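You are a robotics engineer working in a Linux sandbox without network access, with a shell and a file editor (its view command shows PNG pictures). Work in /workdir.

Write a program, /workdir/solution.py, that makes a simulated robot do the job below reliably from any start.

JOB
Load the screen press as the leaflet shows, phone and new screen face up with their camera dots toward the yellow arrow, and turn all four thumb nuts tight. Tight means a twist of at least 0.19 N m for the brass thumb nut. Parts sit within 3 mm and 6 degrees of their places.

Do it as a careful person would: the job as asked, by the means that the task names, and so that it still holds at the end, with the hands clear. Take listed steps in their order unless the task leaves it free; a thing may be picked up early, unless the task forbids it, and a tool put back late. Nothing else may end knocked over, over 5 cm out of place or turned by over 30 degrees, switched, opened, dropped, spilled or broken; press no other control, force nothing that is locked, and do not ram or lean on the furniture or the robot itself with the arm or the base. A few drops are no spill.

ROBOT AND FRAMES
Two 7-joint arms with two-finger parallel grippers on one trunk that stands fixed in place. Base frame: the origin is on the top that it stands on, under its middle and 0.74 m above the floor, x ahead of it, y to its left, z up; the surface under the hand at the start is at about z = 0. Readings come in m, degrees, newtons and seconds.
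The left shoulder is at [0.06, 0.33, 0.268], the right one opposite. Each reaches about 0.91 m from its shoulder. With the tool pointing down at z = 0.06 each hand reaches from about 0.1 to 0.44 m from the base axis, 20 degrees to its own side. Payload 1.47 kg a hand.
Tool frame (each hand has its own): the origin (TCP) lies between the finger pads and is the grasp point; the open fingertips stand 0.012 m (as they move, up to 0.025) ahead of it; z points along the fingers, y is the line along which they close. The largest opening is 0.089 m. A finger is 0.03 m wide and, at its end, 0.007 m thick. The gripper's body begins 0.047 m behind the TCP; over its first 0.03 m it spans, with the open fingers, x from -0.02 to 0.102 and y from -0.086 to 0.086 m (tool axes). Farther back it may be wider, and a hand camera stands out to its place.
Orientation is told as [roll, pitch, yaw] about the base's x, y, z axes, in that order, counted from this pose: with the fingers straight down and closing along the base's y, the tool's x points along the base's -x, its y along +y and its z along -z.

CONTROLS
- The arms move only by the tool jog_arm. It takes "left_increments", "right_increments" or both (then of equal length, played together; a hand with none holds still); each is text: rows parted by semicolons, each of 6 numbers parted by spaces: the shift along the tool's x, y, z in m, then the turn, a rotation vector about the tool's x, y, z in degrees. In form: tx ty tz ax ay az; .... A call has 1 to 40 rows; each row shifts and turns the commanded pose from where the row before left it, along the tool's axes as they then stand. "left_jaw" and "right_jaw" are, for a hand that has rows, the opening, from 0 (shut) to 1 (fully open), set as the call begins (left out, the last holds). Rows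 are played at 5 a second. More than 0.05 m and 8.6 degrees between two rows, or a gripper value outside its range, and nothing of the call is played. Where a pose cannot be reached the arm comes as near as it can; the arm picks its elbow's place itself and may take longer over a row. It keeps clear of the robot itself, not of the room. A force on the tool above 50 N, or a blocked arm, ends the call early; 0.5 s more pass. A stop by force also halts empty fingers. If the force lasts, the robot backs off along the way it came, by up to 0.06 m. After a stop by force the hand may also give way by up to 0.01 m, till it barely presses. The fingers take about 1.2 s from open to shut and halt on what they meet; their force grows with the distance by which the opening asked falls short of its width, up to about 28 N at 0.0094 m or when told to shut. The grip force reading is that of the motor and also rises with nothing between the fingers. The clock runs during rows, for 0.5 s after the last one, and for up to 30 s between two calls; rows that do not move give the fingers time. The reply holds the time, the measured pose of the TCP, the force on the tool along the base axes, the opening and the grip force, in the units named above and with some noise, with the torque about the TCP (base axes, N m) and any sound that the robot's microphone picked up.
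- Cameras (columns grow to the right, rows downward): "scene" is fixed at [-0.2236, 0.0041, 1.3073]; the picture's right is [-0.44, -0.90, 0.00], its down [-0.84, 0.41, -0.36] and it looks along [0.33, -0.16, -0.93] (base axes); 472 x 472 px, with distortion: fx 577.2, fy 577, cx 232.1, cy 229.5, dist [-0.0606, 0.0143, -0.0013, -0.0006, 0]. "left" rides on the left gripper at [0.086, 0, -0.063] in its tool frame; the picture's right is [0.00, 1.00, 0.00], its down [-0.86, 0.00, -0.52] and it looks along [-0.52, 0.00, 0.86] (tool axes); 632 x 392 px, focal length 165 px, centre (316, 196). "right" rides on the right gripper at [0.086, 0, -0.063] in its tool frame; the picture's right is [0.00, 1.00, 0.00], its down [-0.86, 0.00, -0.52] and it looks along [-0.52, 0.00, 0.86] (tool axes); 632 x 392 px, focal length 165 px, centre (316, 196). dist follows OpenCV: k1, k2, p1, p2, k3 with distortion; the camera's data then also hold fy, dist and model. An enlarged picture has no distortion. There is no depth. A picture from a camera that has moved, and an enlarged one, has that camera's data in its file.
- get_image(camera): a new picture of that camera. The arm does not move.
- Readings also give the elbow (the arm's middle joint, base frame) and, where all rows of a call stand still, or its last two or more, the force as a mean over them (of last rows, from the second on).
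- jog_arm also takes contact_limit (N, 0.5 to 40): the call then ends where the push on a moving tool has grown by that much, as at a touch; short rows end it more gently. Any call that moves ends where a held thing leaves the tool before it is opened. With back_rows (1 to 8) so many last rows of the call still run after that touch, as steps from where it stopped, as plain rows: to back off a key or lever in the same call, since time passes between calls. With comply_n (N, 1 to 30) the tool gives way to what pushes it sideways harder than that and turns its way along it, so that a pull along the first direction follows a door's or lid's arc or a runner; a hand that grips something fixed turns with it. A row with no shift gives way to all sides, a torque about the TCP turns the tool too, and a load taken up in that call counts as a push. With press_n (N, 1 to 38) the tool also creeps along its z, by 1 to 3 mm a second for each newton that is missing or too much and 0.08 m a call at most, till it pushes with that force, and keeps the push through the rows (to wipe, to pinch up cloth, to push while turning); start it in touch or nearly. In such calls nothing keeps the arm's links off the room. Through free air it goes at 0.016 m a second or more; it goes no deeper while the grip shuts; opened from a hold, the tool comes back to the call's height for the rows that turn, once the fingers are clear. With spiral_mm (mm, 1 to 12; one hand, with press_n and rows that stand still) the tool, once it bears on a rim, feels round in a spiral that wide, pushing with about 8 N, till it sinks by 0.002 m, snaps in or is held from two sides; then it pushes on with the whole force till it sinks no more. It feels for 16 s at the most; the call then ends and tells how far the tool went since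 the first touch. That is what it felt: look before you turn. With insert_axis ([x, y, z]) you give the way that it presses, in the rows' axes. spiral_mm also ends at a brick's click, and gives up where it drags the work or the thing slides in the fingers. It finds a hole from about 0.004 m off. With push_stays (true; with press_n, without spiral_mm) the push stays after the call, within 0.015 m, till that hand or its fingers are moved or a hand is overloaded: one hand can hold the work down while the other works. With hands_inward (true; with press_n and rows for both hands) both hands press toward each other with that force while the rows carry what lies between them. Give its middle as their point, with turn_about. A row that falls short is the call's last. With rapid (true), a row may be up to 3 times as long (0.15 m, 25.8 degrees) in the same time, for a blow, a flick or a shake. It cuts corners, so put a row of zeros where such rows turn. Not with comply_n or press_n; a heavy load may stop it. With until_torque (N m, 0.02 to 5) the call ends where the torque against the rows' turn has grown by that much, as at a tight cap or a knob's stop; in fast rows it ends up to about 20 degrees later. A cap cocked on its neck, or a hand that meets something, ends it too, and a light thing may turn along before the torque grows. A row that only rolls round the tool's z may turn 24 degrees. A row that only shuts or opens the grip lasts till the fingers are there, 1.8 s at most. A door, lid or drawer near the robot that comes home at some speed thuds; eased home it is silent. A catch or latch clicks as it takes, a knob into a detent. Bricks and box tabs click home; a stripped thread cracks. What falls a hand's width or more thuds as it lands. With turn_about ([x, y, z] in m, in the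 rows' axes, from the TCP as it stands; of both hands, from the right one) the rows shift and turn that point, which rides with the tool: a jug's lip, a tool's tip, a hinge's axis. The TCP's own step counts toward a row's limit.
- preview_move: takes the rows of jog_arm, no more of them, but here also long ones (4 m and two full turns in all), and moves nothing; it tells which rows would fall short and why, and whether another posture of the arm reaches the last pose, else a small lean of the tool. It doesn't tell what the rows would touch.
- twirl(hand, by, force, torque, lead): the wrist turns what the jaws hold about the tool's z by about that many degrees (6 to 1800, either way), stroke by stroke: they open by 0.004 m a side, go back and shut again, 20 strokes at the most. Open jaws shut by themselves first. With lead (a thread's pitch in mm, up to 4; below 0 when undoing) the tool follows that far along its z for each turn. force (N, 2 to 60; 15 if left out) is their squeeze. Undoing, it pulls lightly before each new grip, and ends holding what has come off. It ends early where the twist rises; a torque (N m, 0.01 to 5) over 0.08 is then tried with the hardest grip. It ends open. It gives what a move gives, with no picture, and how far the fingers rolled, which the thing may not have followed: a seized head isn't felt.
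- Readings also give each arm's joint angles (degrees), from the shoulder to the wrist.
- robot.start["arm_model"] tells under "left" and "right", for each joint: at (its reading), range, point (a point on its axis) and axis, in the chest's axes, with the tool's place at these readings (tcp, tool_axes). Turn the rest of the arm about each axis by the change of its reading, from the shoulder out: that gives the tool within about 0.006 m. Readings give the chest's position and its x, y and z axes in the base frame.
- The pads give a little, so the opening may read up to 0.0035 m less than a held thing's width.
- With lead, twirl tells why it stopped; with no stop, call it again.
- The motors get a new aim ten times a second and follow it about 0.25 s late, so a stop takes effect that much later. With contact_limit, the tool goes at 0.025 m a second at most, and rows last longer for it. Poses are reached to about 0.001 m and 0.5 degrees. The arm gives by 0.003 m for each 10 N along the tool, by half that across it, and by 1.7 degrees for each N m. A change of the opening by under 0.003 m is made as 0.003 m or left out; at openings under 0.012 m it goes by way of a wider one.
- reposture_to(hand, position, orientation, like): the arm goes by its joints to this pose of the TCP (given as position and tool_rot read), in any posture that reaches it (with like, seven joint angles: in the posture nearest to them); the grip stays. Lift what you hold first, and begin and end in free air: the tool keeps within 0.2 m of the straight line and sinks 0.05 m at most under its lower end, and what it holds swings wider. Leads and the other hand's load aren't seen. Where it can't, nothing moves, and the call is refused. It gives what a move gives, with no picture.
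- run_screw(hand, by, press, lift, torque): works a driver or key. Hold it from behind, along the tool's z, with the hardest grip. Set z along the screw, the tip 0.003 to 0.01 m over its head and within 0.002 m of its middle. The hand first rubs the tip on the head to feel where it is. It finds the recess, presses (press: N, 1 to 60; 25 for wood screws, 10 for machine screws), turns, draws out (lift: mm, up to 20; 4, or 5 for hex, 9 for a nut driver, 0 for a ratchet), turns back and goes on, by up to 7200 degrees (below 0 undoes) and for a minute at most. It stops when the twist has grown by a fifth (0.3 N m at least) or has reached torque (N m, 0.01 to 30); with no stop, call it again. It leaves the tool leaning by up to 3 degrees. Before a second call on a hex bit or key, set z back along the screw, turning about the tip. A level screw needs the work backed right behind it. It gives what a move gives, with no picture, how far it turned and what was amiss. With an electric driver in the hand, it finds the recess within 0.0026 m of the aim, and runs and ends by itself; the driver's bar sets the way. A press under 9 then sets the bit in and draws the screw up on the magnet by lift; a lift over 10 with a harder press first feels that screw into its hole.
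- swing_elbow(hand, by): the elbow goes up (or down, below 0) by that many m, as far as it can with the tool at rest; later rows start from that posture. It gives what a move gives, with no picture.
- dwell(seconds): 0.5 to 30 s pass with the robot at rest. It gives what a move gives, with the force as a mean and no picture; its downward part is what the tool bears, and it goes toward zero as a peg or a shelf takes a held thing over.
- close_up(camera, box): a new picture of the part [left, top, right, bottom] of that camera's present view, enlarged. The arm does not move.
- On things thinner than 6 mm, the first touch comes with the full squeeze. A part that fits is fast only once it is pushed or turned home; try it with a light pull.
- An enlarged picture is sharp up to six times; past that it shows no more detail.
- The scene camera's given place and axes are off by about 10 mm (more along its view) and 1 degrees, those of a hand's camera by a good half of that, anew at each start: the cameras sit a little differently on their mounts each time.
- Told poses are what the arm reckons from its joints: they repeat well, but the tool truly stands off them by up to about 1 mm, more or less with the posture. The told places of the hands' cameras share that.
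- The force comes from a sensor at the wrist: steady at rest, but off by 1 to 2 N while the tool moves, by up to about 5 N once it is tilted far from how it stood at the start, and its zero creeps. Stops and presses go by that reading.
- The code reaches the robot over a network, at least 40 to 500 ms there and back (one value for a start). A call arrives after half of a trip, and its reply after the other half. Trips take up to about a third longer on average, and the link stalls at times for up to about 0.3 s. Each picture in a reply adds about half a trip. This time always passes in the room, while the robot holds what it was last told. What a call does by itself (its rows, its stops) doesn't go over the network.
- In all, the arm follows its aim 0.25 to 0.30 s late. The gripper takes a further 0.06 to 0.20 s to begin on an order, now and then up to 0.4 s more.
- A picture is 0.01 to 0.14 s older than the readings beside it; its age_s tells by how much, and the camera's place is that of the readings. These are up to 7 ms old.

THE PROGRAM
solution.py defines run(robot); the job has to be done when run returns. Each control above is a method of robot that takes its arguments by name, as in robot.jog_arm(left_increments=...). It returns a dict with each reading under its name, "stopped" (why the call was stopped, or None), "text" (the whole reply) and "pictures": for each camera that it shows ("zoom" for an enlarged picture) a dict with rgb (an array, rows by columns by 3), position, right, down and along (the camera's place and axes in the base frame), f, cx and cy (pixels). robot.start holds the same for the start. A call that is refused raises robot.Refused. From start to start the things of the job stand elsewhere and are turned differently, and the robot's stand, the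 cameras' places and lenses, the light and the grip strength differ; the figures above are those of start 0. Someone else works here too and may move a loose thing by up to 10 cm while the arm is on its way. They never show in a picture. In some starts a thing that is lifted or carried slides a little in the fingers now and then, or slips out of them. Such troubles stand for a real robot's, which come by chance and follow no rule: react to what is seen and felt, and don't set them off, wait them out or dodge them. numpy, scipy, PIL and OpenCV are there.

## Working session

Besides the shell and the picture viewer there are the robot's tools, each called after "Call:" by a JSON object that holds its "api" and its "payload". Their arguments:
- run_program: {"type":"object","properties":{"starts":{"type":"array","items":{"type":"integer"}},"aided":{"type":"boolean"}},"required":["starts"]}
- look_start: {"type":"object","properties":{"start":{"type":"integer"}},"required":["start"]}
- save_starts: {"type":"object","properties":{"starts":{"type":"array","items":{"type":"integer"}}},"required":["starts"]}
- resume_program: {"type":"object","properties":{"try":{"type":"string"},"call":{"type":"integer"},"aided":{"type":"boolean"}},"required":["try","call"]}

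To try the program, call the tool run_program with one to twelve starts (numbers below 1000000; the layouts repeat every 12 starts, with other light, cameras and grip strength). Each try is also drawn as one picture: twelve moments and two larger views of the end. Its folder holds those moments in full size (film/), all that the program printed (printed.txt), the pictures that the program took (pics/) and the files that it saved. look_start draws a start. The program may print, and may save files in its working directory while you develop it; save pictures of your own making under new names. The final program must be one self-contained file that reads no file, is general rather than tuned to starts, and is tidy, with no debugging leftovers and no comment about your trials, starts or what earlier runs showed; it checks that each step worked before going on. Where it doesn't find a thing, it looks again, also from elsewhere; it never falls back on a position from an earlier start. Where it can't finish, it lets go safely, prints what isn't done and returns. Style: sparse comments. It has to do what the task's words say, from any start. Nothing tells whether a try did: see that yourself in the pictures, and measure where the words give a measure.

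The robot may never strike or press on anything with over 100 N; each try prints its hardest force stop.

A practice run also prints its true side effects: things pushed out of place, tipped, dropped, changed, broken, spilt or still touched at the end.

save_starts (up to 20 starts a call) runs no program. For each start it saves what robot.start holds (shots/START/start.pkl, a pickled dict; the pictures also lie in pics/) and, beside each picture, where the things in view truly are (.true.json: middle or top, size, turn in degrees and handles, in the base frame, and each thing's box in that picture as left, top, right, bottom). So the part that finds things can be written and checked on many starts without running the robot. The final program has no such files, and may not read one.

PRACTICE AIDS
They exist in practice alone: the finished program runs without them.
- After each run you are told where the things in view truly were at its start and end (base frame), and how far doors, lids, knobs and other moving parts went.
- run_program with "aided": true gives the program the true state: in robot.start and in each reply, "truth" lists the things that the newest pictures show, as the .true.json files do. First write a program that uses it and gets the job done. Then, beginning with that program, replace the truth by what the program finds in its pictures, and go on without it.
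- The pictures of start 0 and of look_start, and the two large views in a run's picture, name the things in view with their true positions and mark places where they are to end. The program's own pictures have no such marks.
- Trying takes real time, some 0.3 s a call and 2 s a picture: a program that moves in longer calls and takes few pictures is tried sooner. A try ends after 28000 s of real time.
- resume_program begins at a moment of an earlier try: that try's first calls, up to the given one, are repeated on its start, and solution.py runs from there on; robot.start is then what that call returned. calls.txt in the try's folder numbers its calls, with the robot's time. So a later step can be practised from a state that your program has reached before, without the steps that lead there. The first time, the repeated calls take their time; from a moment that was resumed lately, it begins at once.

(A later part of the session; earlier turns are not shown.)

```bash
cd /workdir; ls -la . src dev shots runs; cat src/a_motion.py; cat src/dev.py
```

```text
.:
total 44
drwxr-xr-x  9 agent agent 4096 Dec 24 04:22 .
drwxr-xr-x 22 root  root  4096 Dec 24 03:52 ..
drwxr-xr-x  2 agent agent 4096 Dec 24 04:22 dev
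drwxr-xr-x  2 agent agent 4096 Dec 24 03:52 pics
drwxr-xr-x 11 agent agent 4096 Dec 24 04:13 runs
drwxr-xr-x 14 agent agent 4096 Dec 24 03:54 shots
-rw-r--r--  1 agent agent 7183 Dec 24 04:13 solution.py
drwxr-xr-x  2 agent agent 4096 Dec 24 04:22 src
drwxr-xr-x  3 agent agent 4096 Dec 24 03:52 start0
drwxr-xr-x  2 agent agent 4096 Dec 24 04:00 v

dev:
total 68
drwxr-xr-x 2 agent agent 4096 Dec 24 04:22 .
drwxr-xr-x 9 agent agent 4096 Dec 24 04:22 ..
-rw-r--r-- 1 agent agent 1561 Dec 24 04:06 ex_cam.py
-rw-r--r-- 1 agent agent 3447 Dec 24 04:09 ex_kin.py
-rw-r--r-- 1 agent agent 2782 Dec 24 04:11 ex_lib.py
-rw-r--r-- 1 agent agent  764 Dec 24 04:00 mont.py
-rw-r--r-- 1 agent agent  176 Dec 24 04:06 off0left.npy
-rw-r--r-- 1 agent agent  176 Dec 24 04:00 off0r.npy
-rw-r--r-- 1 agent agent  176 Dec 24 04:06 off0right.npy
-rw-r--r-- 1 agent agent 1282 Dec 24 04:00 t1.py
-rw-r--r-- 1 agent agent  477 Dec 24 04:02 t2.py
-rw-r--r-- 1 agent agent  947 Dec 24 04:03 t3.py
-rw-r--r-- 1 agent agent 2290 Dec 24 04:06 t4.py
-rw-r--r-- 1 agent agent 1629 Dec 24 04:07 t5.py
-rw-r--r-- 1 agent agent 1497 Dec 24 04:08 t6.py
-rw-r--r-- 1 agent agent  759 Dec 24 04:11 t7.py
-rw-r--r-- 1 agent agent 1220 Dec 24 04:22 t8.py

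runs:
total 44
drwxr-xr-x 11 agent agent 4096 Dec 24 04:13 .
drwxr-xr-x  9 agent agent 4096 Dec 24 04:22 ..
drwxr-xr-x  3 agent agent 4096 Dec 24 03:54 002_start1
drwxr-xr-x  4 agent agent 4096 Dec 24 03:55 003_start0
drwxr-xr-x  4 agent agent 4096 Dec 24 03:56 004_start0
drwxr-xr-x  4 agent agent 4096 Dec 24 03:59 005_start0
drwxr-xr-x  4 agent agent 4096 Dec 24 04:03 006_start0
drwxr-xr-x  4 agent agent 4096 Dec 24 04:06 007_start0
drwxr-xr-x  4 agent agent 4096 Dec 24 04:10 008_start0
drwxr-xr-x  4 agent agent 4096 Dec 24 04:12 009_start0
drwxr-xr-x  4 agent agent 4096 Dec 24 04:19 010_start0

shots:
total 56
drwxr-xr-x 14 agent agent 4096 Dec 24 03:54 .
drwxr-xr-x  9 agent agent 4096 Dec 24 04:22 ..
drwxr-xr-x  3 agent agent 4096 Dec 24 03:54 0
drwxr-xr-x  3 agent agent 4096 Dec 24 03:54 1
drwxr-xr-x  3 agent agent 4096 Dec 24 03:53 10
drwxr-xr-x  3 agent agent 4096 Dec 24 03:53 11
drwxr-xr-x  3 agent agent 4096 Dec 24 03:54 2
drwxr-xr-x  3 agent agent 4096 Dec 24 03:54 3
drwxr-xr-x  3 agent agent 4096 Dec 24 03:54 4
drwxr-xr-x  3 agent agent 4096 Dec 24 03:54 5
drwxr-xr-x  3 agent agent 4096 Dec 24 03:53 6
drwxr-xr-x  3 agent agent 4096 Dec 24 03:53 7
drwxr-xr-x  3 agent agent 4096 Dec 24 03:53 8
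drwxr-xr-x  3 agent agent 4096 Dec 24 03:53 9

src:
total 28
drwxr-xr-x 2 agent agent  4096 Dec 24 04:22 .
drwxr-xr-x 9 agent agent  4096 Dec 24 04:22 ..
-rw-r--r-- 1 agent agent 15964 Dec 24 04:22 a_motion.py
-rw-r--r-- 1 agent agent   118 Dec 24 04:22 dev.py
"""Load the screen press as its leaflet shows and tighten the four thumb nuts."""
import itertools
import math

import cv2
import numpy as np
from scipy.ndimage import gaussian_filter1d, map_coordinates
from scipy.optimize import least_squares
from scipy.spatial.transform import Rotation

UP = np.array([0., 0., 1.])
OPEN = .0889
HOVER = .125
CLUTTER = .066


class Trouble(Exception):
    """A step did not work, but may be tried again."""


def unit(v):
    return v / np.linalg.norm(v, axis=-1, keepdims=True)


def wrap(a):
    return (a + 180) % 360 - 180


def turn(axis, degrees):
    return Rotation.from_rotvec(np.radians(degrees) * np.asarray(axis, float)).as_matrix()


def heading(v):
    return math.degrees(math.atan2(v[1], v[0]))


def level(degrees):
    return np.array([math.cos(math.radians(degrees)), math.sin(math.radians(degrees)), 0.])


def tool_axes(side, lean=0.):
    """Fingers down and the camera toward the heading `side`; `lean` tips the body that way too."""
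    return turn(UP, side) @ turn([0, 1, 0], lean) @ np.diag([1., -1., -1.])


def tip_depth(opening):
    """How far the fingertips stand ahead of the TCP."""
    return math.sqrt(.055 ** 2 - (.0355 - (OPEN - opening) / 2) ** 2) - .0300


# ---------------------------------------------------------------- kinematics

SHOULDER = {'left': np.array([.06, .33, .268]), 'right': np.array([.06, -.33, .268])}
SENSE = {'left': -1, 'right': 1}
UPPER, FORE = np.array([.0525, 0, .293]), np.array([-.0775, 0, .3425])
WRIST_OFFSET, HAND_LENGTH = .076, .2468
LOW = np.array([-175, -116, -175, -3, -175, -95, -175.])
HIGH = np.array([175, 118, 175, 181, 175, 178, 175.])
PLAIN_WRISTS = (0, 25, -25)
FOLDED_WRISTS = (-150, -165, -135, -120)


def forward(name, q):
    """TCP, tool axes and balls (x, y, z, radius) round the links, for rows of joint angles."""
    q = np.radians(np.atleast_2d(q))
    R, frames = np.eye(3), []
    for j in range(7):
        R = R @ Rotation.from_rotvec(q[:, j, None] * ([0, 1, 0] if j % 2 else SENSE[name] * UP)).as_matrix()
        frames.append(R)
    shoulder = SHOULDER[name]
    elbow = shoulder + frames[2] @ UPPER
    wrist = elbow + frames[3] @ FORE
    neck = wrist - WRIST_OFFSET * frames[5][:, :, 0]
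    links = ((shoulder, 0, [(0, s * .045, 0, .06) for s in (-1, 1)]),
             (shoulder, 2, [(0, 0, z, .058) for z in (.1, .2)]),
             (elbow, 3, [(0, s * .045, 0, .058) for s in (-1, 1)] + [(-.0775, 0, z, .052) for z in (.06, .15, .24)]),
             (wrist, 4, [(0, s * .045, 0, .05) for s in (-1, 1)]),
             (neck, 6, [(0, 0, z, .045) for z in (0, .05, .1)]))
    balls = [np.c_[base + frames[j] @ b[:3], np.full(len(q), b[3])] for base, j, some in links for b in some]
    return neck + HAND_LENGTH * R[:, :, 2], R * [-1, -1, 1], np.stack(balls, 1)


def inverse(name, p, R, swivel):
    """Joint angles for a pose. The wrist stands `swivel` degrees round the tool from the shoulder's side."""
    sense, z = SENSE[name], R[:, 2]
    neck = p - HAND_LENGTH * z
    back = (SHOULDER[name] - neck) * [1, 1, 0]
    aside = turn(-z, swivel * sense) @ unit(back - z * (back @ z))
    wrist, axis6 = neck + WRIST_OFFSET * aside, np.cross(z, aside)
    span = np.linalg.norm(wrist - SHOULDER[name])
    upper, fore = np.linalg.norm(UPPER), np.linalg.norm(FORE)
    if not abs(upper - fore) < span < upper + fore:
        return []
    line = (wrist - SHOULDER[name]) / span
    bend = math.acos((span ** 2 + fore ** 2 - upper ** 2) / (2 * span * fore)) + math.atan2(-FORE[0], FORE[2])
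    flat = line - axis6 * (line @ axis6)
    c = math.cos(bend) / np.linalg.norm(flat)
    if abs(c) > 1:
        return []
    across = math.sqrt(1 - c * c) * np.cross(axis6, unit(flat))
    axis5 = c * unit(flat) - across * np.sign(across[2])
    axis4 = unit(np.cross(line, axis5))
    elbow = wrist - FORE[2] * axis5 - FORE[0] * np.cross(axis4, axis5)
    axis3 = turn(axis4, -math.degrees(math.atan2(UPPER[0], UPPER[2]))) @ unit(elbow - SHOULDER[name])

    def angle(a, b, axis):
        return math.degrees(math.atan2(np.cross(a, b) @ axis, a @ b))

    rest = [angle(axis3, axis5, axis4) % 360, sense * angle(axis4, axis6, axis5), angle(axis5, z, axis6),
            sense * angle(axis6, -R[:, 1], z)]
    axis2 = unit(np.cross(UP, axis3))
    found = [np.r_[sense * angle(np.array([0, 1., 0]), a, UP), angle(UP, axis3, a), sense * angle(a, axis4, axis3), rest]
             for a in (-axis2, axis2)]
    return [q for q in found if (q > LOW + 5).all() and (q < HIGH - [5, 5, 5, 3, 5, 5, 8]).all()]


def finger_points(opening):
    tip, y = tip_depth(opening), opening / 2
    side = [(x, y + t, tip - up) for x in np.linspace(-.015, .015, 7)
            for t, up in ((.001, 0), (.007, 0), (.007, .007), (.0125, .013), (.0125, .025), (.0125, .036), (.019, .046))]
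    return np.array([(a, s * b, c) for a, b, c in side for s in (-1, 1)])


def body_points(opening):
    points = [(x * half, y, z) for half, z in ((.02, -.042), (.026, -.07), (.034, -.1))
              for x in (-1, 1) for y in np.linspace(-.052, .052, 5)]
    points += [(0, s * (.054 + .37 * opening), -.035 - .35 * opening) for s in (-1, 1)]
    points += [(x, y, z) for x, z in ((.075, -.055), (.102, -.047), (.106, -.075), (.09, -.12), (.06, -.13))
               for y in (-.018, .018)]
    points += [(-.055, y, z) for y in (-.015, .015) for z in (-.08, -.12)]
    return np.array(points)


def box_distance(P, middle, half):
    d = np.abs(P - middle) - half
    return np.linalg.norm(np.maximum(d, 0), axis=-1) + np.minimum(d.max(-1), 0)


def post_distance(P, xy, radius, top):
    d = np.stack([np.linalg.norm(P[..., :2] - xy[:2], axis=-1) - radius, P[..., 2] - top], -1)
    return np.linalg.norm(np.maximum(d, 0), axis=-1) + np.minimum(d.max(-1), 0)


class Room:
    """What stands fixed round the arms."""
    LEAFLET_WIDTH, LEAFLET_HEIGHT, LEAFLET_SLOPE = .437, .28, 69.

    def __init__(self):
        self.leaflet = None

    def leaflet_distance(self, P):
        foot, facing, half = (np.array([.43, -.15, 0]), 0., .33) if self.leaflet is None else self.leaflet
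        d = (P - foot) @ turn(UP, facing)
        slope = level(self.LEAFLET_SLOPE)
        d = np.stack([d[..., 2] * slope[0] - d[..., 0] * slope[1], np.abs(d[..., 1]) - half,
                      d[..., 2] - self.LEAFLET_HEIGHT], -1)
        return np.linalg.norm(np.maximum(d, 0), axis=-1) + np.minimum(d.max(-1), 0)

    def distance(self, P):
        """Distance from the walls, the furniture behind, the leaflet and the trunk."""
        x, y, z = np.moveaxis(P, -1, 0)
        mast = np.hypot(x + .015 + .25 * np.maximum(z - .125, 0), y) - .024
        return np.min([.625 - x, y + .82, .56 - y, np.maximum(x + .15, z - .36), self.leaflet_distance(P), mast,
                       post_distance(P, np.zeros(2), .052, .05), post_distance(P, np.zeros(2), .042, .09),
                       box_distance(P, [-.019, 0, .106], [.091, .027, .022])], 0)

    @staticmethod
    def column_distance(P, name):
        base = SHOULDER[name]
        return np.min([post_distance(P, base, .065, .014), post_distance(P, base, .048, .33),
                       box_distance(P, base * [1, 1, 0] + [-.06, 0, .02], [.045, .03, .03])], 0)


class Arm:
    def __init__(self, robot, name, room):
        self.robot, self.name, self.room = robot, name, room
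        self.other = None
        self.load = np.empty((0, 3))
        self.read(robot.start)
        self.jaw = self.opening

    def read(self, reply):
        name = self.name
        self.reply = reply
        self.p = np.array(reply[name + '_position'], float)
        self.R = Rotation.from_euler('xyz', reply[name + '_tool_rot'], degrees=True).as_matrix() * [-1, 1, -1]
        self.q = np.array(reply[name + '_joint angles'], float)
        self.opening = reply[name + '_opening']
        self.force = np.array(reply.get(name + '_mean force', reply[name + '_force']), float)
        self.torque = np.array(reply[name + '_wrist_torque'], float)
        return reply

    def hand_clearance(self, P):
        """Distance of points of this hand from the room and from the robot's other parts."""
        balls = forward(self.other.name, self.other.q)[2][0]
        hand = self.other.p + np.array([[0, 0, 0], [0, 0, -.06], [.07, 0, -.08]]) @ self.other.R.T
        balls = np.r_[balls, np.c_[hand, [.06, .09, .05]]]
        other = (np.linalg.norm(P[..., None, :] - balls[:, :3], axis=-1) - balls[:, 3]).min(-1)
        return np.min([self.room.distance(P), other - .005] + [self.room.column_distance(P, n) for n in SHOULDER], 0)

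    def clearance(self, q, opening, floor=-1., load=None):
        """Least distance from anything, for each row of joint angles."""
        p, R, balls = forward(self.name, q)
        points = np.r_[body_points(opening), finger_points(opening)[::5], self.load if load is None else load]
        P = p[:, None] + points @ R.transpose(0, 2, 1)
        links = balls[:, 2:]
        fixed = np.minimum(self.hand_clearance(links[:, 2:, :3]) - links[:, 2:, 3] - .004, links[:, 2:, 2] - .12).min(1)
        end = np.concatenate([np.dstack([P, np.zeros(P.shape[:2])]), balls[:, 9:]], 1)
        own = np.linalg.norm(end[:, :, None, :3] - balls[:, None, :4, :3], axis=-1) - end[..., 3:] - balls[:, None, :4, 3]
        fore = np.linalg.norm(P[:, :, None] - balls[:, None, 6:9, :3], axis=-1) - balls[:, None, 6:9, 3]
        return np.min([self.hand_clearance(P).min(1), fixed, own.min((1, 2)) + .008, fore.min((1, 2)) + .008,
                       P[..., 2].min(1) - floor], 0)

    def postures(self, p, R, wrists=PLAIN_WRISTS + FOLDED_WRISTS):
        return [(swivel, q) for swivel in wrists for q in inverse(self.name, p, R, swivel)]

    def way_is_free(self, a, b):
        steps = np.linspace(0, 1, int(np.abs(b - a).max() / 4) + 3)
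        gap = self.clearance(a + steps[:, None] * (b - a), self.opening, CLUTTER)
        return (gap >= np.minimum(.012, min(gap[0], gap[-1]) - .001)).all()

    def stations(self):
        """Postures in free air by which a way may go."""
        found = []
        for bearing, reach, z in ((0, .3, .16), (-35, .28, .18), (30, .3, .2), (-10, .22, .2), (-65, .25, .16)):
            if self.name == 'left':
                bearing = -bearing * .5 - 20
            p = SHOULDER[self.name] * [1, 1, 0] + reach * level(bearing) + z * UP
            for swivel in (0, FOLDED_WRISTS[0]):
                found += inverse(self.name, p, tool_axes(bearing + swivel * SENSE[self.name]), swivel)
        return found

    def ways(self, goal):
        """Free ways to a posture, as lists of postures, the short ones first."""
        start = self.q

        def raised(q):
            p, R, balls = forward(self.name, q)
            out = balls[0, 9:11, :3].mean(0) - balls[0, 11, :3]
            swivel = wrap(heading(out) - heading(SHOULDER[self.name] - balls[0, 11, :3])) * SENSE[self.name]
            inward = unit((np.array([.27, p[0, 1], 0]) - p[0]) * [1, 1, 0] + 1e-6)
            found = [k for shift in (.05 * UP, .04 * UP + .07 * inward) for k in inverse(self.name, p[0] + shift, R[0], swivel)]
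            return [k for k in found if np.abs(k - q).max() < 60]

        def length(way):
            return sum(np.abs(b - a).max() + 25 for a, b in zip([start] + way, way))

        def rolled(q, like):
            return np.r_[q[:6], like[6]]

        first, last, stations = raised(start), raised(goal), self.stations()
        vias = [[]] + [[k] for k in first + last + [rolled(start, goal), rolled(goal, start)]]
        vias += [[a, b] for a in first for b in last]
        middles = [[rolled(k, like)] for k in stations for like in (start, goal)]
        middles += [[rolled(a, start), rolled(b, goal)] for a, b in itertools.permutations(stations, 2)]
        vias += [a + m + b for m in middles for a in [[]] + [[k] for k in first[-1:]] for b in [[]] + [[k] for k in last[-1:]]]
        known = {}
        for way in sorted((via + [goal] for via in vias), key=length):
            for a, b in zip([start] + way, way):
                key = a.tobytes() + b.tobytes()
                if key not in known:
                    known[key] = self.way_is_free(a, b)
                if not known[key]:
                    break
            else:
                yield way

    def travel(self, goal):
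        """Go through free air to a posture."""
        refused = set()
        for _ in range(6):
            if np.abs(goal - self.q).max() < 1:
                return
            way = next((w for w in self.ways(goal) if not any(q.tobytes() in refused for q in w[:-1])
                        and (len(w) > 1 or goal.tobytes() not in refused)), None)
            if way is None:
                break
            for q in way:
                p, R, _ = forward(self.name, q)
                angles = Rotation.from_matrix(R[0] * [-1, 1, -1]).as_euler('xyz', degrees=True)
                try:
                    reply = self.read(self.robot.reposture_to(hand=self.name, position=p[0].tolist(),
                                                              orientation=angles.tolist(), like=q.tolist()))
                except self.robot.Refused as why:
                    log('refused', self.name, self.q, q.round(), why)  #DEV
                    refused.add(q.tobytes())
                    break
                if np.abs(q - self.q).max() > 12: log('other posture', self.name, q.round(), self.q)  #DEV
                if reply['stopped']:
                    raise Trouble(reply['stopped'])
            else:
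                return
        raise Trouble('the %s arm finds no way' % self.name)

    def fly(self, p, R, wrists=PLAIN_WRISTS + FOLDED_WRISTS):
        """Go to a pose in free air, in the nearest good posture."""
        found = [q for _, q in self.postures(np.asarray(p, float), R, wrists)]
        if found:
            gaps = self.clearance(np.array(found), self.opening)
            found = [q for q, gap in zip(found, gaps) if gap > .008]
        if not found:
            raise Trouble('out of reach for the %s arm' % self.name)
        self.travel(min(found, key=lambda q: np.abs(q - self.q).sum()))

    def jog(self, rows, **options):
        text = '; '.join(' '.join('%.6f' % v for v in row) for row in rows)
        return self.read(self.robot.jog_arm(**{self.name + '_increments': text}, **options))

    def move(self, p, R=None, step=.03, rest=1, **options):
        """Go in a straight line; returns why the move was stopped, if it was."""
        spin = np.zeros(3) if R is None else Rotation.from_matrix(self.R.T @ R).as_rotvec(degrees=True)
        shift = self.R.T @ (p - self.p)
        n = min(int(max(np.linalg.norm(shift) / step, np.linalg.norm(spin) / 7)) + 1, 40 - rest)
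        rows = [np.r_[turn(spin, -i / n) @ shift / n, spin / n] for i in range(n)]
        return self.jog(rows + [np.zeros(6)] * rest, **options)['stopped']

    def go(self, p, R=None, **options):
        stopped = self.move(p, R, **options)
        if stopped or np.linalg.norm(self.p - p) > .005:
            raise Trouble(stopped or 'the %s arm fell short' % self.name)

    def settle(self, p, R, within=.0002):
        for _ in range(4):
            askew = np.degrees(Rotation.from_matrix(self.R.T @ R).magnitude())
            if np.linalg.norm(self.p - p) < within and askew < .25:
                break
            self.go(p, R, rest=2)

    def grip(self, opening):
        self.jaw = float(np.clip(opening, 0, OPEN))
        rows = 3 + int(abs(self.opening - self.jaw) / .014)
        self.jog([np.zeros(6)] * rows, **{self.name + '_jaw': self.jaw / OPEN})

    def park(self):
        side = -SENSE[self.name]
        p = np.array([.32, .37, .17] if self.name == 'left' else [.27, -.55, .16])
        folded = self.q[5] < 0
        bearing = heading(p - SHOULDER[self.name])
        if np.linalg.norm(self.p - p) > .02:
            self.fly(p, tool_axes(bearing + side * 100 * folded), FOLDED_WRISTS if folded else PLAIN_WRISTS)
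import pickle, time
np.set_printoptions(precision=4, suppress=True, linewidth=200)
def log(*a): print(*a, flush=True)
```

```bash
cd /workdir; cat dev/ex_cam.py; cat dev/t8.py; cat dev/mont.py; cat dev/t4.py; cat dev/ex_lib.py
```

```text
import json, glob, numpy as np, cv2
from PIL import Image
from scipy.spatial.transform import Rotation as Rot
class Cam:
    def __init__(s,d,off=None):
        s.d=d; s.rgb=d['rgb']; s.c0=np.array(d['position'],float); M=np.array([d['right'],d['down'],d['along']],float).T
        u,_,vt=np.linalg.svd(M); s.M0=u@vt; s.f,s.cx,s.cy=d['f'],d['cx']-.5,d['cy']-.5; s.set(off)
    def set(s,off):
        off=np.zeros(6) if off is None else off
        s.c=s.c0+s.M0@off[:3]; s.M=s.M0@Rot.from_rotvec(off[3:6]).as_matrix(); return s
    def px(s,P):
        d=(np.asarray(P,float)-s.c)@s.M
        return np.stack([s.cx+s.f*d[...,0]/d[...,2],s.cy+s.f*d[...,1]/d[...,2]],-1)
    def ray(s,uv):
        uv=np.asarray(uv,float); return np.stack([(uv[...,0]-s.cx)/s.f,(uv[...,1]-s.cy)/s.f,np.ones(uv.shape[:-1])],-1)@s.M.T
    def at(s,uv,z):
        r=s.ray(uv); return s.c+r*((z-s.c[2])/r[...,2])[...,None]
def load(run,n,off=None):
    f=glob.glob(f'/workdir/runs/{run}*/pics/{n:03d}_*.png')[0]
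    d=json.load(open(f[:-4]+'.json')); d['rgb']=np.array(Image.open(f).convert('RGB')); return Cam(d,off)
from scipy.ndimage import map_coordinates, gaussian_filter1d
def seek(img,uv,n,reach):
    t=np.arange(-reach-2,reach+2.01,.25); S=uv[:,None]+t[None,:,None]*n[:,None]
    v=map_coordinates(img,[S[...,1],S[...,0]],order=1,mode='nearest'); g=-gaussian_filter1d(v,3,axis=1,order=1)*4
    g=g[:,7:-7]; t=t[7:-7]; k=np.clip(g.argmax(1),1,len(t)-2); i=np.arange(len(k))
    a,b,c=g[i,k-1],g[i,k],g[i,k+1]; d=t[k]+.25*np.clip((a-c)/(2*(a-2*b+c)-1e-9),-1,1)
    return d,b
import pickle,time,sys
src=open('src/a_motion.py').read()+open('src/dev.py').read(); exec(src)
class Fake:
    class Refused(Exception): pass
    def __init__(s,i): s.start=pickle.load(open(f'shots/{i}/start.pkl','rb')); s.st=dict(s.start)
    def reposture_to(s,hand,position,orientation,like):
        print('   ',hand,np.round(position,3),np.round(orientation),np.round(like))
        s.st.update({hand+'_position':position,hand+'_tool_rot':orientation,hand+'_joint angles':like}); return dict(s.st)
if __name__=='__main__':
  for i in (0,5):
    rb=Fake(i); room=Room(); L,R=Arm(rb,'left',room),Arm(rb,'right',room); L.other,R.other=R,L
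    print(forward('left',L.q)[:2],L.p,L.R, L.clearance(L.q,OPEN),R.clearance(R.q,OPEN))
    t=time.time(); R.park(); L.park(); print(time.time()-t)
    R.fly([.23,-.17,.125],tool_axes(0),(-150,)); print(time.time()-t)
    R.fly([.2,-.48,.125],tool_axes(0),FOLDED_WRISTS); print(time.time()-t)
    R.fly([.5,-.52,.125],tool_axes(-90),PLAIN_WRISTS); print(time.time()-t)
    R.fly([.23,-.17,.125],tool_axes(0),(-150,)); print(time.time()-t); R.park()
    L.fly([.14,.25,.125],tool_axes(-60)); print(time.time()-t)
    L.fly([.23,-.17,.125],tool_axes(0),(0,)); print(time.time()-t)
import sys
from PIL import Image, ImageDraw
def mont(fs,out,cols=2,scale=1):
    ims=[Image.open(f).convert('RGB') for f in fs]
    w=int(max(i.width for i in ims)*scale); h=int(max(i.height for i in ims)*scale)
    W=Image.new('RGB',(w*cols,h*((len(ims)+cols-1)//cols)))
    for k,(i,f) in enumerate(zip(ims,fs)):
        if scale!=1: i=i.resize((int(i.width*scale),int(i.height*scale)),Image.LANCZOS)
        ImageDraw.Draw(i).text((3,3),f.split('/')[-1],fill=(255,255,0))
        W.paste(i,(w*(k%cols),h*(k//cols)))
    W.save(out)
if __name__=='__main__':
    import glob
    run,out,cols,scale=sys.argv[1:5]
    fs=[]
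    for n in sys.argv[5:]: fs+=sorted(glob.glob(f'runs/{run}*/pics/{int(n):03d}_*.png'))
    mont(fs,'v/'+out+'.png',int(cols),float(scale))
import sys; sys.path.insert(0,'dev')
from ex_cam import *
from scipy.optimize import least_squares
np.set_printoptions(precision=4,suppress=True,linewidth=170)
def rings(c):
    a=c.rgb.astype(float); red=(a[...,0]-np.maximum(a[...,1],a[...,2]))/(a.sum(-1)+30)
    m=((red>.07)&(a[...,1]<.68*a[...,0])).astype(np.uint8)
    cs,h=cv2.findContours(m,cv2.RETR_EXTERNAL,cv2.CHAIN_APPROX_NONE); o=[]
    ch=a[...,0]-(a[...,1]+a[...,2])/2
    for q in cs:
        if len(q)<15: continue
        P=c.at(q[:,0].astype(float),.014)[:,:2]; s,r=cv2.minEnclosingCircle(P.astype(np.float32))
        if not(.004<r<.008 and abs(s[1]+.18)<.06 and .14<s[0]<.33): continue
        t=np.linspace(0,2*np.pi,40,endpoint=False); U=np.c_[np.cos(t),np.sin(t),0*t]; C=np.r_[s,.014]
        for it in range(3):
            uv=c.px(C+r*U); T=c.px(C+r*U+1e-4*U[:,[1,0,2]]*[-1,1,0])-uv; n=T[:,::-1]*[1,-1]; n/=np.linalg.norm(n,axis=1)[:,None]; n*=np.sign(((uv-c.px(C))*n).sum(1))[:,None]
            d,b=seek(ch,uv,n,2); P=c.at(uv+d[:,None]*n,.014)[:,:2]
            z=np.linalg.lstsq(np.c_[2*P,np.ones(len(P))],(P**2).sum(1),rcond=None)[0]; r=np.sqrt(z[2]+z[0]**2+z[1]**2); C[:2]=z[:2]
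        o.append(np.r_[C,r])
    return np.array(sorted(o,key=lambda a:a[0]))
D={'left':[load('007',n) for n in (6,10,13,17,20,24,27,31,34)],'right':[load('007',n) for n in (73,76,80,83,87,91,94,97,101,104)]}
for arm,cams in D.items():
    obs=[]
    for c in cams:
        o=rings(c); obs.append(c.px(o[:,:3]) if len(o)==4 else None)
    print([o is not None for o in obs]); cams=[c for c,o in zip(cams,obs) if o is not None]; obs=[o for o in obs if o is not None]
    def res(x):
        P=np.c_[x[7:15].reshape(4,2),np.full(4,x[6])]
        return np.concatenate([(c.set(x[:6]).px(P)-o).ravel() for c,o in zip(cams,obs)]+[x[:3]/.005*.1,[(x[6]-.014)/.0001]])
    x0=np.r_[np.zeros(6),.014,cams[0].at(obs[0],.014)[:,:2].ravel()]
    s=least_squares(res,x0); x=s.x; print(arm,x[:3]*1e3,np.degrees(x[3:6]),x[6]); print(s.fun[:-4].reshape(-1,8).round(2)); np.save(f'dev/off0{arm}.npy',x[:6])
    print('sd',np.sqrt(np.diag(np.linalg.inv(s.jac.T@s.jac)))[:7]*.2*1e3)
    P=x[7:].reshape(4,2); C=P.mean(0); print(C*1e3,(P-C)*1e3)
    print('per view',np.array([(c.at(o,.014)[:,:2].mean(0)-C)*1e3 for c,o in zip(cams,obs)]).T.round(2))
import math, pickle
import numpy as np
from scipy.spatial.transform import Rotation as Rot
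R0=np.diag([-1.,1,-1])
BASE={'left':np.array([.06,.33]),'right':np.array([.06,-.33])}
def rot(yaw,pitch=0,roll=0): return Rot.from_euler('xyz',[roll,pitch,yaw],degrees=True).as_matrix()@R0
def wrap(a): return (a+180)%360-180
class Arm:
    def __init__(s,robot,name):
        s.robot=robot; s.n=name; s.take(robot.start); s.cp=s.p.copy(); s.cR=s.R.copy()
    def take(s,r):
        if s.n+'_position' in r:
            s.r=r; s.p=np.array(r[s.n+'_position']); a=r[s.n+'_tool_rot']; s.R=rot(a[2],a[1],a[0]); s.yaw=a[2]; s.q=r[s.n+'_joint angles']
        return r
    def rows(s,poses):
        p,R=s.cp,s.cR; out=[]
        for q,Q in poses:
            out.append(' '.join('%.6f'%v for v in np.r_[R.T@(q-p),Rot.from_matrix(R.T@Q).as_rotvec(degrees=True)])); p,R=q,Q
        return '; '.join(out)
    def play(s,poses,jaw=None,**k):
        for i in range(0,len(poses),40):
            a={s.n+'_increments':s.rows(poses[i:i+40])}
            if jaw is not None: a[s.n+'_jaw']=jaw
            r=s.take(s.robot.jog_arm(**a,**k)); s.cp,s.cR=poses[i:i+40][-1]
            err=np.linalg.norm(s.p-s.cp)
            if r['stopped'] or err>.004:
                s.cp=np.r_[s.cp[:2],s.p[2]] if "row's line" in r['text'] else s.p.copy(); break
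        return r
    def path(s,p,yaw,pitch=0):
        b=BASE[s.n]; p=np.array(p,float)
        def pol(p,yaw):
            d=p[:2]-b; a=math.degrees(math.atan2(d[1],d[0])); return np.array([np.hypot(*d),a,p[2],wrap(yaw+180-a)])
        e=Rot.from_matrix(s.cR@R0).as_euler('xyz',degrees=True)
        A,B=pol(s.cp,e[2]),pol(p,yaw)
        L=abs(B[0]-A[0])+abs(B[2]-A[2])+max(A[0],B[0])*abs(math.radians(B[1]-A[1]))
        n=int(max(L/.045,(abs(B[3]+B[1]-A[3]-A[1])+abs(pitch-e[1]))/8))+1
        out=[]
        for i in range(1,n+1):
            t=i/n; c=A+(B-A)*t; a=math.radians(c[1])
            out.append((np.array([b[0]+c[0]*math.cos(a),b[1]+c[0]*math.sin(a),c[2]]),rot(c[3]+c[1]-180,e[1]+(pitch-e[1])*t)))
        return out
    def go(s,p,yaw,pitch=0,**k):
        o=s.path(p,yaw,pitch); r=s.play(o+o[-1:],**k)
        print(s.n,'go',p,yaw,'->',s.p,s.r[s.n+'_tool_rot'],s.q,s.r[s.n+'_elbow']); return r
    def prev(s,p,yaw):
        return s.robot.preview_move(**{s.n+'_increments':s.rows(s.path(p,yaw)[:40])})
    def pic(s): return s.robot.get_image(camera=s.n)['pictures'][s.n]
    def zoom(s,P,z=6,pic=None):
        c=s.p+s.R@[.086,0,-.063]; M=s.R@np.array([[0,1,0],[-.8555,0,-.5179],[-.5179,0,.8555]]).T
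        d=M.T@(np.array(P)-c); u=316+165.3*d[0]/d[2]; v=196+165.3*d[1]/d[2]
        w,h=632/z,392/z; l=min(max(u-w/2,0),632-w); t=min(max(v-h/2,0),392-h)
        return s.robot.close_up(camera=s.n,box=[l,t,l+w,t+h])['pictures']['zoom']
```

```bash
cd /workdir; cat solution.py; ls shots/0 shots/0/pics; cat shots/0/pics/000_left.true.json | head -c 5000; ls v
```

```text
import math, pickle
import numpy as np
from scipy.spatial.transform import Rotation as Rot
R0=np.diag([-1.,1,-1])
BASE={'left':np.array([.06,.33]),'right':np.array([.06,-.33])}
def rot(yaw,pitch=0,roll=0): return Rot.from_euler('xyz',[roll,pitch,yaw],degrees=True).as_matrix()@R0
def wrap(a): return (a+180)%360-180
class Arm:
    def __init__(s,robot,name):
        s.robot=robot; s.n=name; s.take(robot.start); s.cp=s.p.copy(); s.cR=s.R.copy()
    def take(s,r):
        if s.n+'_position' in r:
            s.r=r; s.p=np.array(r[s.n+'_position']); a=r[s.n+'_tool_rot']; s.R=rot(a[2],a[1],a[0]); s.yaw=a[2]; s.q=r[s.n+'_joint angles']
        return r
    def rows(s,poses):
        p,R=s.cp,s.cR; out=[]
        for q,Q in poses:
            out.append(' '.join('%.6f'%v for v in np.r_[R.T@(q-p),Rot.from_matrix(R.T@Q).as_rotvec(degrees=True)])); p,R=q,Q
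        return '; '.join(out)
    def play(s,poses,jaw=None,**k):
        for i in range(0,len(poses),40):
            a={s.n+'_increments':s.rows(poses[i:i+40])}
            if jaw is not None: a[s.n+'_jaw']=jaw
            r=s.take(s.robot.jog_arm(**a,**k)); s.cp,s.cR=poses[i:i+40][-1]
            err=np.linalg.norm(s.p-s.cp)
            if r['stopped'] or err>.004:
                s.cp=np.r_[s.cp[:2],s.p[2]] if "row's line" in r['text'] else s.p.copy(); break
        return r
    def path(s,p,yaw,pitch=0):
        b=BASE[s.n]; p=np.array(p,float)
        def pol(p,yaw):
            d=p[:2]-b; a=math.degrees(math.atan2(d[1],d[0])); return np.array([np.hypot(*d),a,p[2],wrap(yaw+180-a)])
        e=Rot.from_matrix(s.cR@R0).as_euler('xyz',degrees=True)
        A,B=pol(s.cp,e[2]),pol(p,yaw)
        L=abs(B[0]-A[0])+abs(B[2]-A[2])+max(A[0],B[0])*abs(math.radians(B[1]-A[1]))
        n=int(max(L/.045,(abs(B[3]+B[1]-A[3]-A[1])+abs(pitch-e[1]))/8))+1
        out=[]
        for i in range(1,n+1):
            t=i/n; c=A+(B-A)*t; a=math.radians(c[1])
            out.append((np.array([b[0]+c[0]*math.cos(a),b[1]+c[0]*math.sin(a),c[2]]),rot(c[3]+c[1]-180,e[1]+(pitch-e[1])*t)))
        return out
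    def go(s,p,yaw,pitch=0,**k):
        o=s.path(p,yaw,pitch); r=s.play(o+o[-1:],**k)
        print(s.n,'go',p,yaw,'->',s.p,s.r[s.n+'_tool_rot'],s.q,s.r[s.n+'_elbow']); return r
    def prev(s,p,yaw):
        return s.robot.preview_move(**{s.n+'_increments':s.rows(s.path(p,yaw)[:40])})
    def pic(s): return s.robot.get_image(camera=s.n)['pictures'][s.n]
    def zoom(s,P,z=6,pic=None):
        c=s.p+s.R@[.086,0,-.063]; M=s.R@np.array([[0,1,0],[-.8555,0,-.5179],[-.5179,0,.8555]]).T
        d=M.T@(np.array(P)-c); u=316+165.3*d[0]/d[2]; v=196+165.3*d[1]/d[2]
        w,h=632/z,392/z; l=min(max(u-w/2,0),632-w); t=min(max(v-h/2,0),392-h)
        return s.robot.close_up(camera=s.n,box=[l,t,l+w,t+h])['pictures']['zoom']
import numpy as np, pickle, math
from scipy.spatial.transform import Rotation as Rot
R0=np.diag([-1.,1,-1])
def rot(yaw,pitch=0,roll=0): return Rot.from_euler('xyz',[roll,pitch,yaw],degrees=True).as_matrix()@R0
def rodr(a,t):
    K=np.array([[0,-a[2],a[1]],[a[2],0,-a[0]],[-a[1],a[0],0]]); return np.eye(3)+math.sin(t)*K+(1-math.cos(t))*K@K
class Kin:
    def __init__(s,start,name):
        m=start['arm_model'][name]; c=np.array(start['chest position'])
        s.at=np.array(m['at']); s.lim=np.array(m['range']); s.pt=np.array(m['point'])+c; s.ax=np.array(m['axis']); s.ax/=np.linalg.norm(s.ax,axis=1)[:,None]
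        s.tcp=np.array(m['tcp'])+c; s.R=np.array(m['tool_axes']).T
    def fk(s,q):
        R=np.eye(3); t=np.zeros(3); P=[];A=[]
        for i in range(7):
            P.append(R@s.pt[i]+t); A.append(R@s.ax[i])
            Q=rodr(s.ax[i],math.radians(q[i]-s.at[i])); t=t+R@(s.pt[i]-Q@s.pt[i]); R=R@Q
        return R@s.tcp+t,R@s.R,np.array(P),np.array(A)
def unit(v): return v/np.linalg.norm(v)
def wrap(a): return (a+180)%360-180
def ik(name,p,R,al,near=None):
    """al: where the wrist stands round the tool axis, 0 = toward the base"""
    S=np.array([.06,.33 if name=='left' else -.33,.268]); z=R[:,2]; sg=-1 if name=='left' else 1
    F=p-.2468*z; d=S-F; d[2]=0; e=unit(d-z*(d@z)); w=rodr(-z,math.radians(al))@e
    W=F+.076*w; a6=np.cross(z,w)
    D=np.linalg.norm(W-S); L1,L2=math.hypot(.293,.0525),math.hypot(.3425,.0775)
    if not abs(L1-L2)<D<L1+L2: return None
    n=(W-S)/D; g=math.acos((D*D+L2*L2-L1*L1)/(2*D*L2))+math.atan2(.0775,.3425)
    m=n-a6*(n@a6); c=math.cos(g)/np.linalg.norm(m)
    if abs(c)>1: return None
    m=unit(m); k=np.cross(a6,m); f=min((c*m+t*math.sqrt(1-c*c)*k for t in (1,-1)),key=lambda f:f[2])
    a4=unit(np.cross(n,f)); E=W-.3425*f+.0775*np.cross(a4,f)
    u=rodr(a4,-math.atan2(.0525,.293))@unit(E-S)
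    ang=lambda a,b,ax: math.degrees(math.atan2(np.cross(a,b)@ax,a@b))
    out=[]
    for t in (1,-1):
        a2=t*unit(np.cross([0,0,1],u)); Z=np.array([0,0,1.])
        q=np.array([sg*ang(np.array([0,1.,0]),a2,Z),ang(Z,u,a2),sg*ang(a2,a4,u),ang(u,f,a4)%360,sg*ang(a4,a6,f),ang(f,z,a6),sg*ang(a6,-R[:,1],z)])
        out.append(q)
    if near is None: near=np.zeros(7)
    return min(out,key=lambda q:abs(q-near)[:3].sum())
def rp(A,p,yaw,al,pitch=0,roll=0,verbose=False):
    q=ik(A.n,np.array(p,float),rot(yaw,pitch,roll),al,np.array(A.q))
    t0=A.r['t']
    try: r=A.take(A.robot.reposture_to(hand=A.n,position=list(map(float,p)),orientation=[roll,pitch,float(yaw)],like=q.tolist()))
    except A.robot.Refused as e: print('refused',p,yaw,al,q.round(0),e); return
    A.cp,A.cR=np.array(p,float),rot(yaw,pitch,roll)
    if verbose: print("rp",q.round(0),'->',A.q,A.p,r[A.n+'_tool_rot'],'dt',round(r['t']-t0,1),r['stopped'],r['text'].split('chest axes')[-1][55:])
def still(A,n=3,**k):
    A.play([(A.cp,A.cR)]*n,**k)
def tip(w): return .012+math.sqrt(.055**2-(.035465-(.0889-w)/2)**2)-.042039
def line(A,p,step=.02,**k):
    p=np.array(p,float); n=int(np.linalg.norm(p-A.cp)/step)+1; a=A.cp.copy()
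    r=A.play([(a+(p-a)*i/n,A.cR) for i in range(1,n+1)]+[(p,A.cR)]*2,**k); show(A,'line'); return r
def show(A,t):
    r=A.r; print(t,round(r['t'],1),A.p,r[A.n+'_tool_rot'],'F',r[A.n+'_force'],'T',r[A.n+'_wrist_torque'],'w',r[A.n+'_opening'],r[A.n+'_grasp_force'],[l for l in r['text'].split('chest axes')[-1].split('\n')[1:]])
def grip(A,w,n=6): still(A,n,jaw=w/.0889); show(A,'grip')
def run(robot):
    L,R=Arm(robot,'left'),Arm(robot,'right')
    def PR(x,y,z): return np.array([.2317+x,-.1739+y,z])
    show(R,'start')
    for dx,dy in ((0,0),(.0005,0),(-.0005,0),(0,.0005),(0,-.0005),(0,-.001),(0,.001)):
        line(R,PR(.045+dx,dy,.076),.002); line(R,PR(.045+dx,dy,.06),.001,contact_limit=6)
        if R.p[2]<.07: break
    grip(R,.026); line(R,PR(.045,0,.12)); grip(R,.045)
    rp(R,[.171,-.568,.12],150,0); line(R,[.171,-.568,.003+.0248]); grip(R,.02); R.zoom(R.p-[0,0,.025],5); line(R,[.171,-.568,.12])
    H=PR(.045,-.049,0)
    rp(R,H+[0,0,.12],-135,0); line(R,H+[0,0,.095]); R.zoom(R.p-[0,0,.025],5); line(R,H+[0,0,.07],.001,contact_limit=4); R.zoom(R.p-[0,0,.025],5)
    for i in range(4):
        r=R.take(robot.twirl(hand='right',by=720,force=15,torque=.25,lead=1.0)); show(R,'twirl'); z=robot.get_image(camera='right'); print([t for t in z['truth'] if 'nut' in t['name']]); R.zoom(R.p-[0,0,.025],5)
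    print(r['text'])
shots/0:
pics
start.pkl

shots/0/pics:
000_left.json
000_left.png
000_left.true.json
000_right.json
000_right.png
000_right.true.json
000_scene.json
000_scene.png
000_scene.true.json
{"time_s": 0.0, "things": [{"name": "blue bed mat", "centre": [0.158, -0.048, 0.015], "size": [0.058, 0.124, 0.003], "yaw": -97.0, "tilt": 0, "foot_top_z": [0.013, 0.016]}, {"name": "purple phone body", "centre": [0.169, 0.041, 0.017], "size": [0.058, 0.124, 0.008], "yaw": -97.0, "tilt": 0, "foot_top_z": [0.013, 0.021]}, {"name": "new glass screen", "centre": [0.204, -0.288, 0.014], "size": [0.058, 0.124, 0.002], "yaw": -88.0, "tilt": 0, "foot_top_z": [0.013, 0.015]}, {"name": "yellow cushion pad", "centre": [0.207, -0.378, 0.015], "size": [0.058, 0.124, 0.004], "yaw": -88.0, "tilt": 0, "foot_top_z": [0.013, 0.017]}, {"name": "silver pressure plate", "centre": [0.209, -0.468, 0.017], "size": [0.058, 0.124, 0.008], "yaw": -88.0, "tilt": 0, "foot_top_z": [0.013, 0.021]}, {"name": "red stop peg", "centre": [0.144, 0.192, 0.016], "size": [0.008, 0.008, 0.031], "yaw": 143.0, "tilt": 0, "foot_top_z": [0.0, 0.031]}, {"name": "white spacer sleeve", "centre": [0.41, 0.131, 0.012], "size": [0.014, 0.014, 0.025], "yaw": -44.0, "tilt": 0, "foot_top_z": [0.0, 0.025], "box": [434, 123, 455, 135]}, {"name": "red stop peg", "centre": [0.35, 0.111, 0.016], "size": [0.008, 0.008, 0.031], "yaw": 143.0, "tilt": 0, "foot_top_z": [0.0, 0.031], "box": [439, 74, 460, 84]}, {"name": "white spacer sleeve", "centre": [0.367, -0.12, 0.012], "size": [0.014, 0.014, 0.025], "yaw": -63.0, "tilt": 0, "foot_top_z": [0.0, 0.025], "box": [266, 87, 280, 100]}, {"name": "red stop peg", "centre": [0.41, 0.028, 0.016], "size": [0.008, 0.008, 0.031], "yaw": -141.0, "tilt": 0, "foot_top_z": [0.0, 0.031], "box":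 [371, 124, 381, 133]}, {"name": "white spacer sleeve", "centre": [0.397, -0.194, 0.012], "size": [0.014, 0.014, 0.025], "yaw": 171.0, "tilt": 0, "foot_top_z": [0.0, 0.025], "box": [216, 112, 234, 124]}, {"name": "white spacer sleeve", "centre": [0.284, 0.131, 0.012], "size": [0.014, 0.014, 0.025], "yaw": 174.0, "tilt": 0, "foot_top_z": [0.0, 0.025], "box": [474, 0, 509, 21]}, {"name": "green cross bar", "centre": [0.311, -0.332, 0.017], "size": [0.118, 0.018, 0.008], "yaw": -90.0, "tilt": 0, "foot_top_z": [0.013, 0.021], "box": [21, 23, 140, 47]}, {"name": "green cross bar", "centre": [0.353, -0.332, 0.017], "size": [0.118, 0.018, 0.008], "yaw": -90.0, "tilt": 0, "foot_top_z": [0.013, 0.021], "box": [52, 70, 157, 88]}, {"name": "orange job token", "centre": [0.187, 0.144, 0.016], "size": [0.026, 0.026, 0.005], "yaw": -82.0, "tilt": 0, "foot_top_z": [0.013, 0.018]}, {"name": "brass thumb nut", "centre": [0.484, -0.336, 0.007], "size": [0.027, 0.027, 0.013], "yaw": 79.0, "tilt": 0, "foot_top_z": [0.0, 0.013], "box": [147, 164, 165, 180]}]}a.png
b.png
hands0.png
hands1.png
hands2.png
leaf.png
scenes0.png
scenes1.png
```

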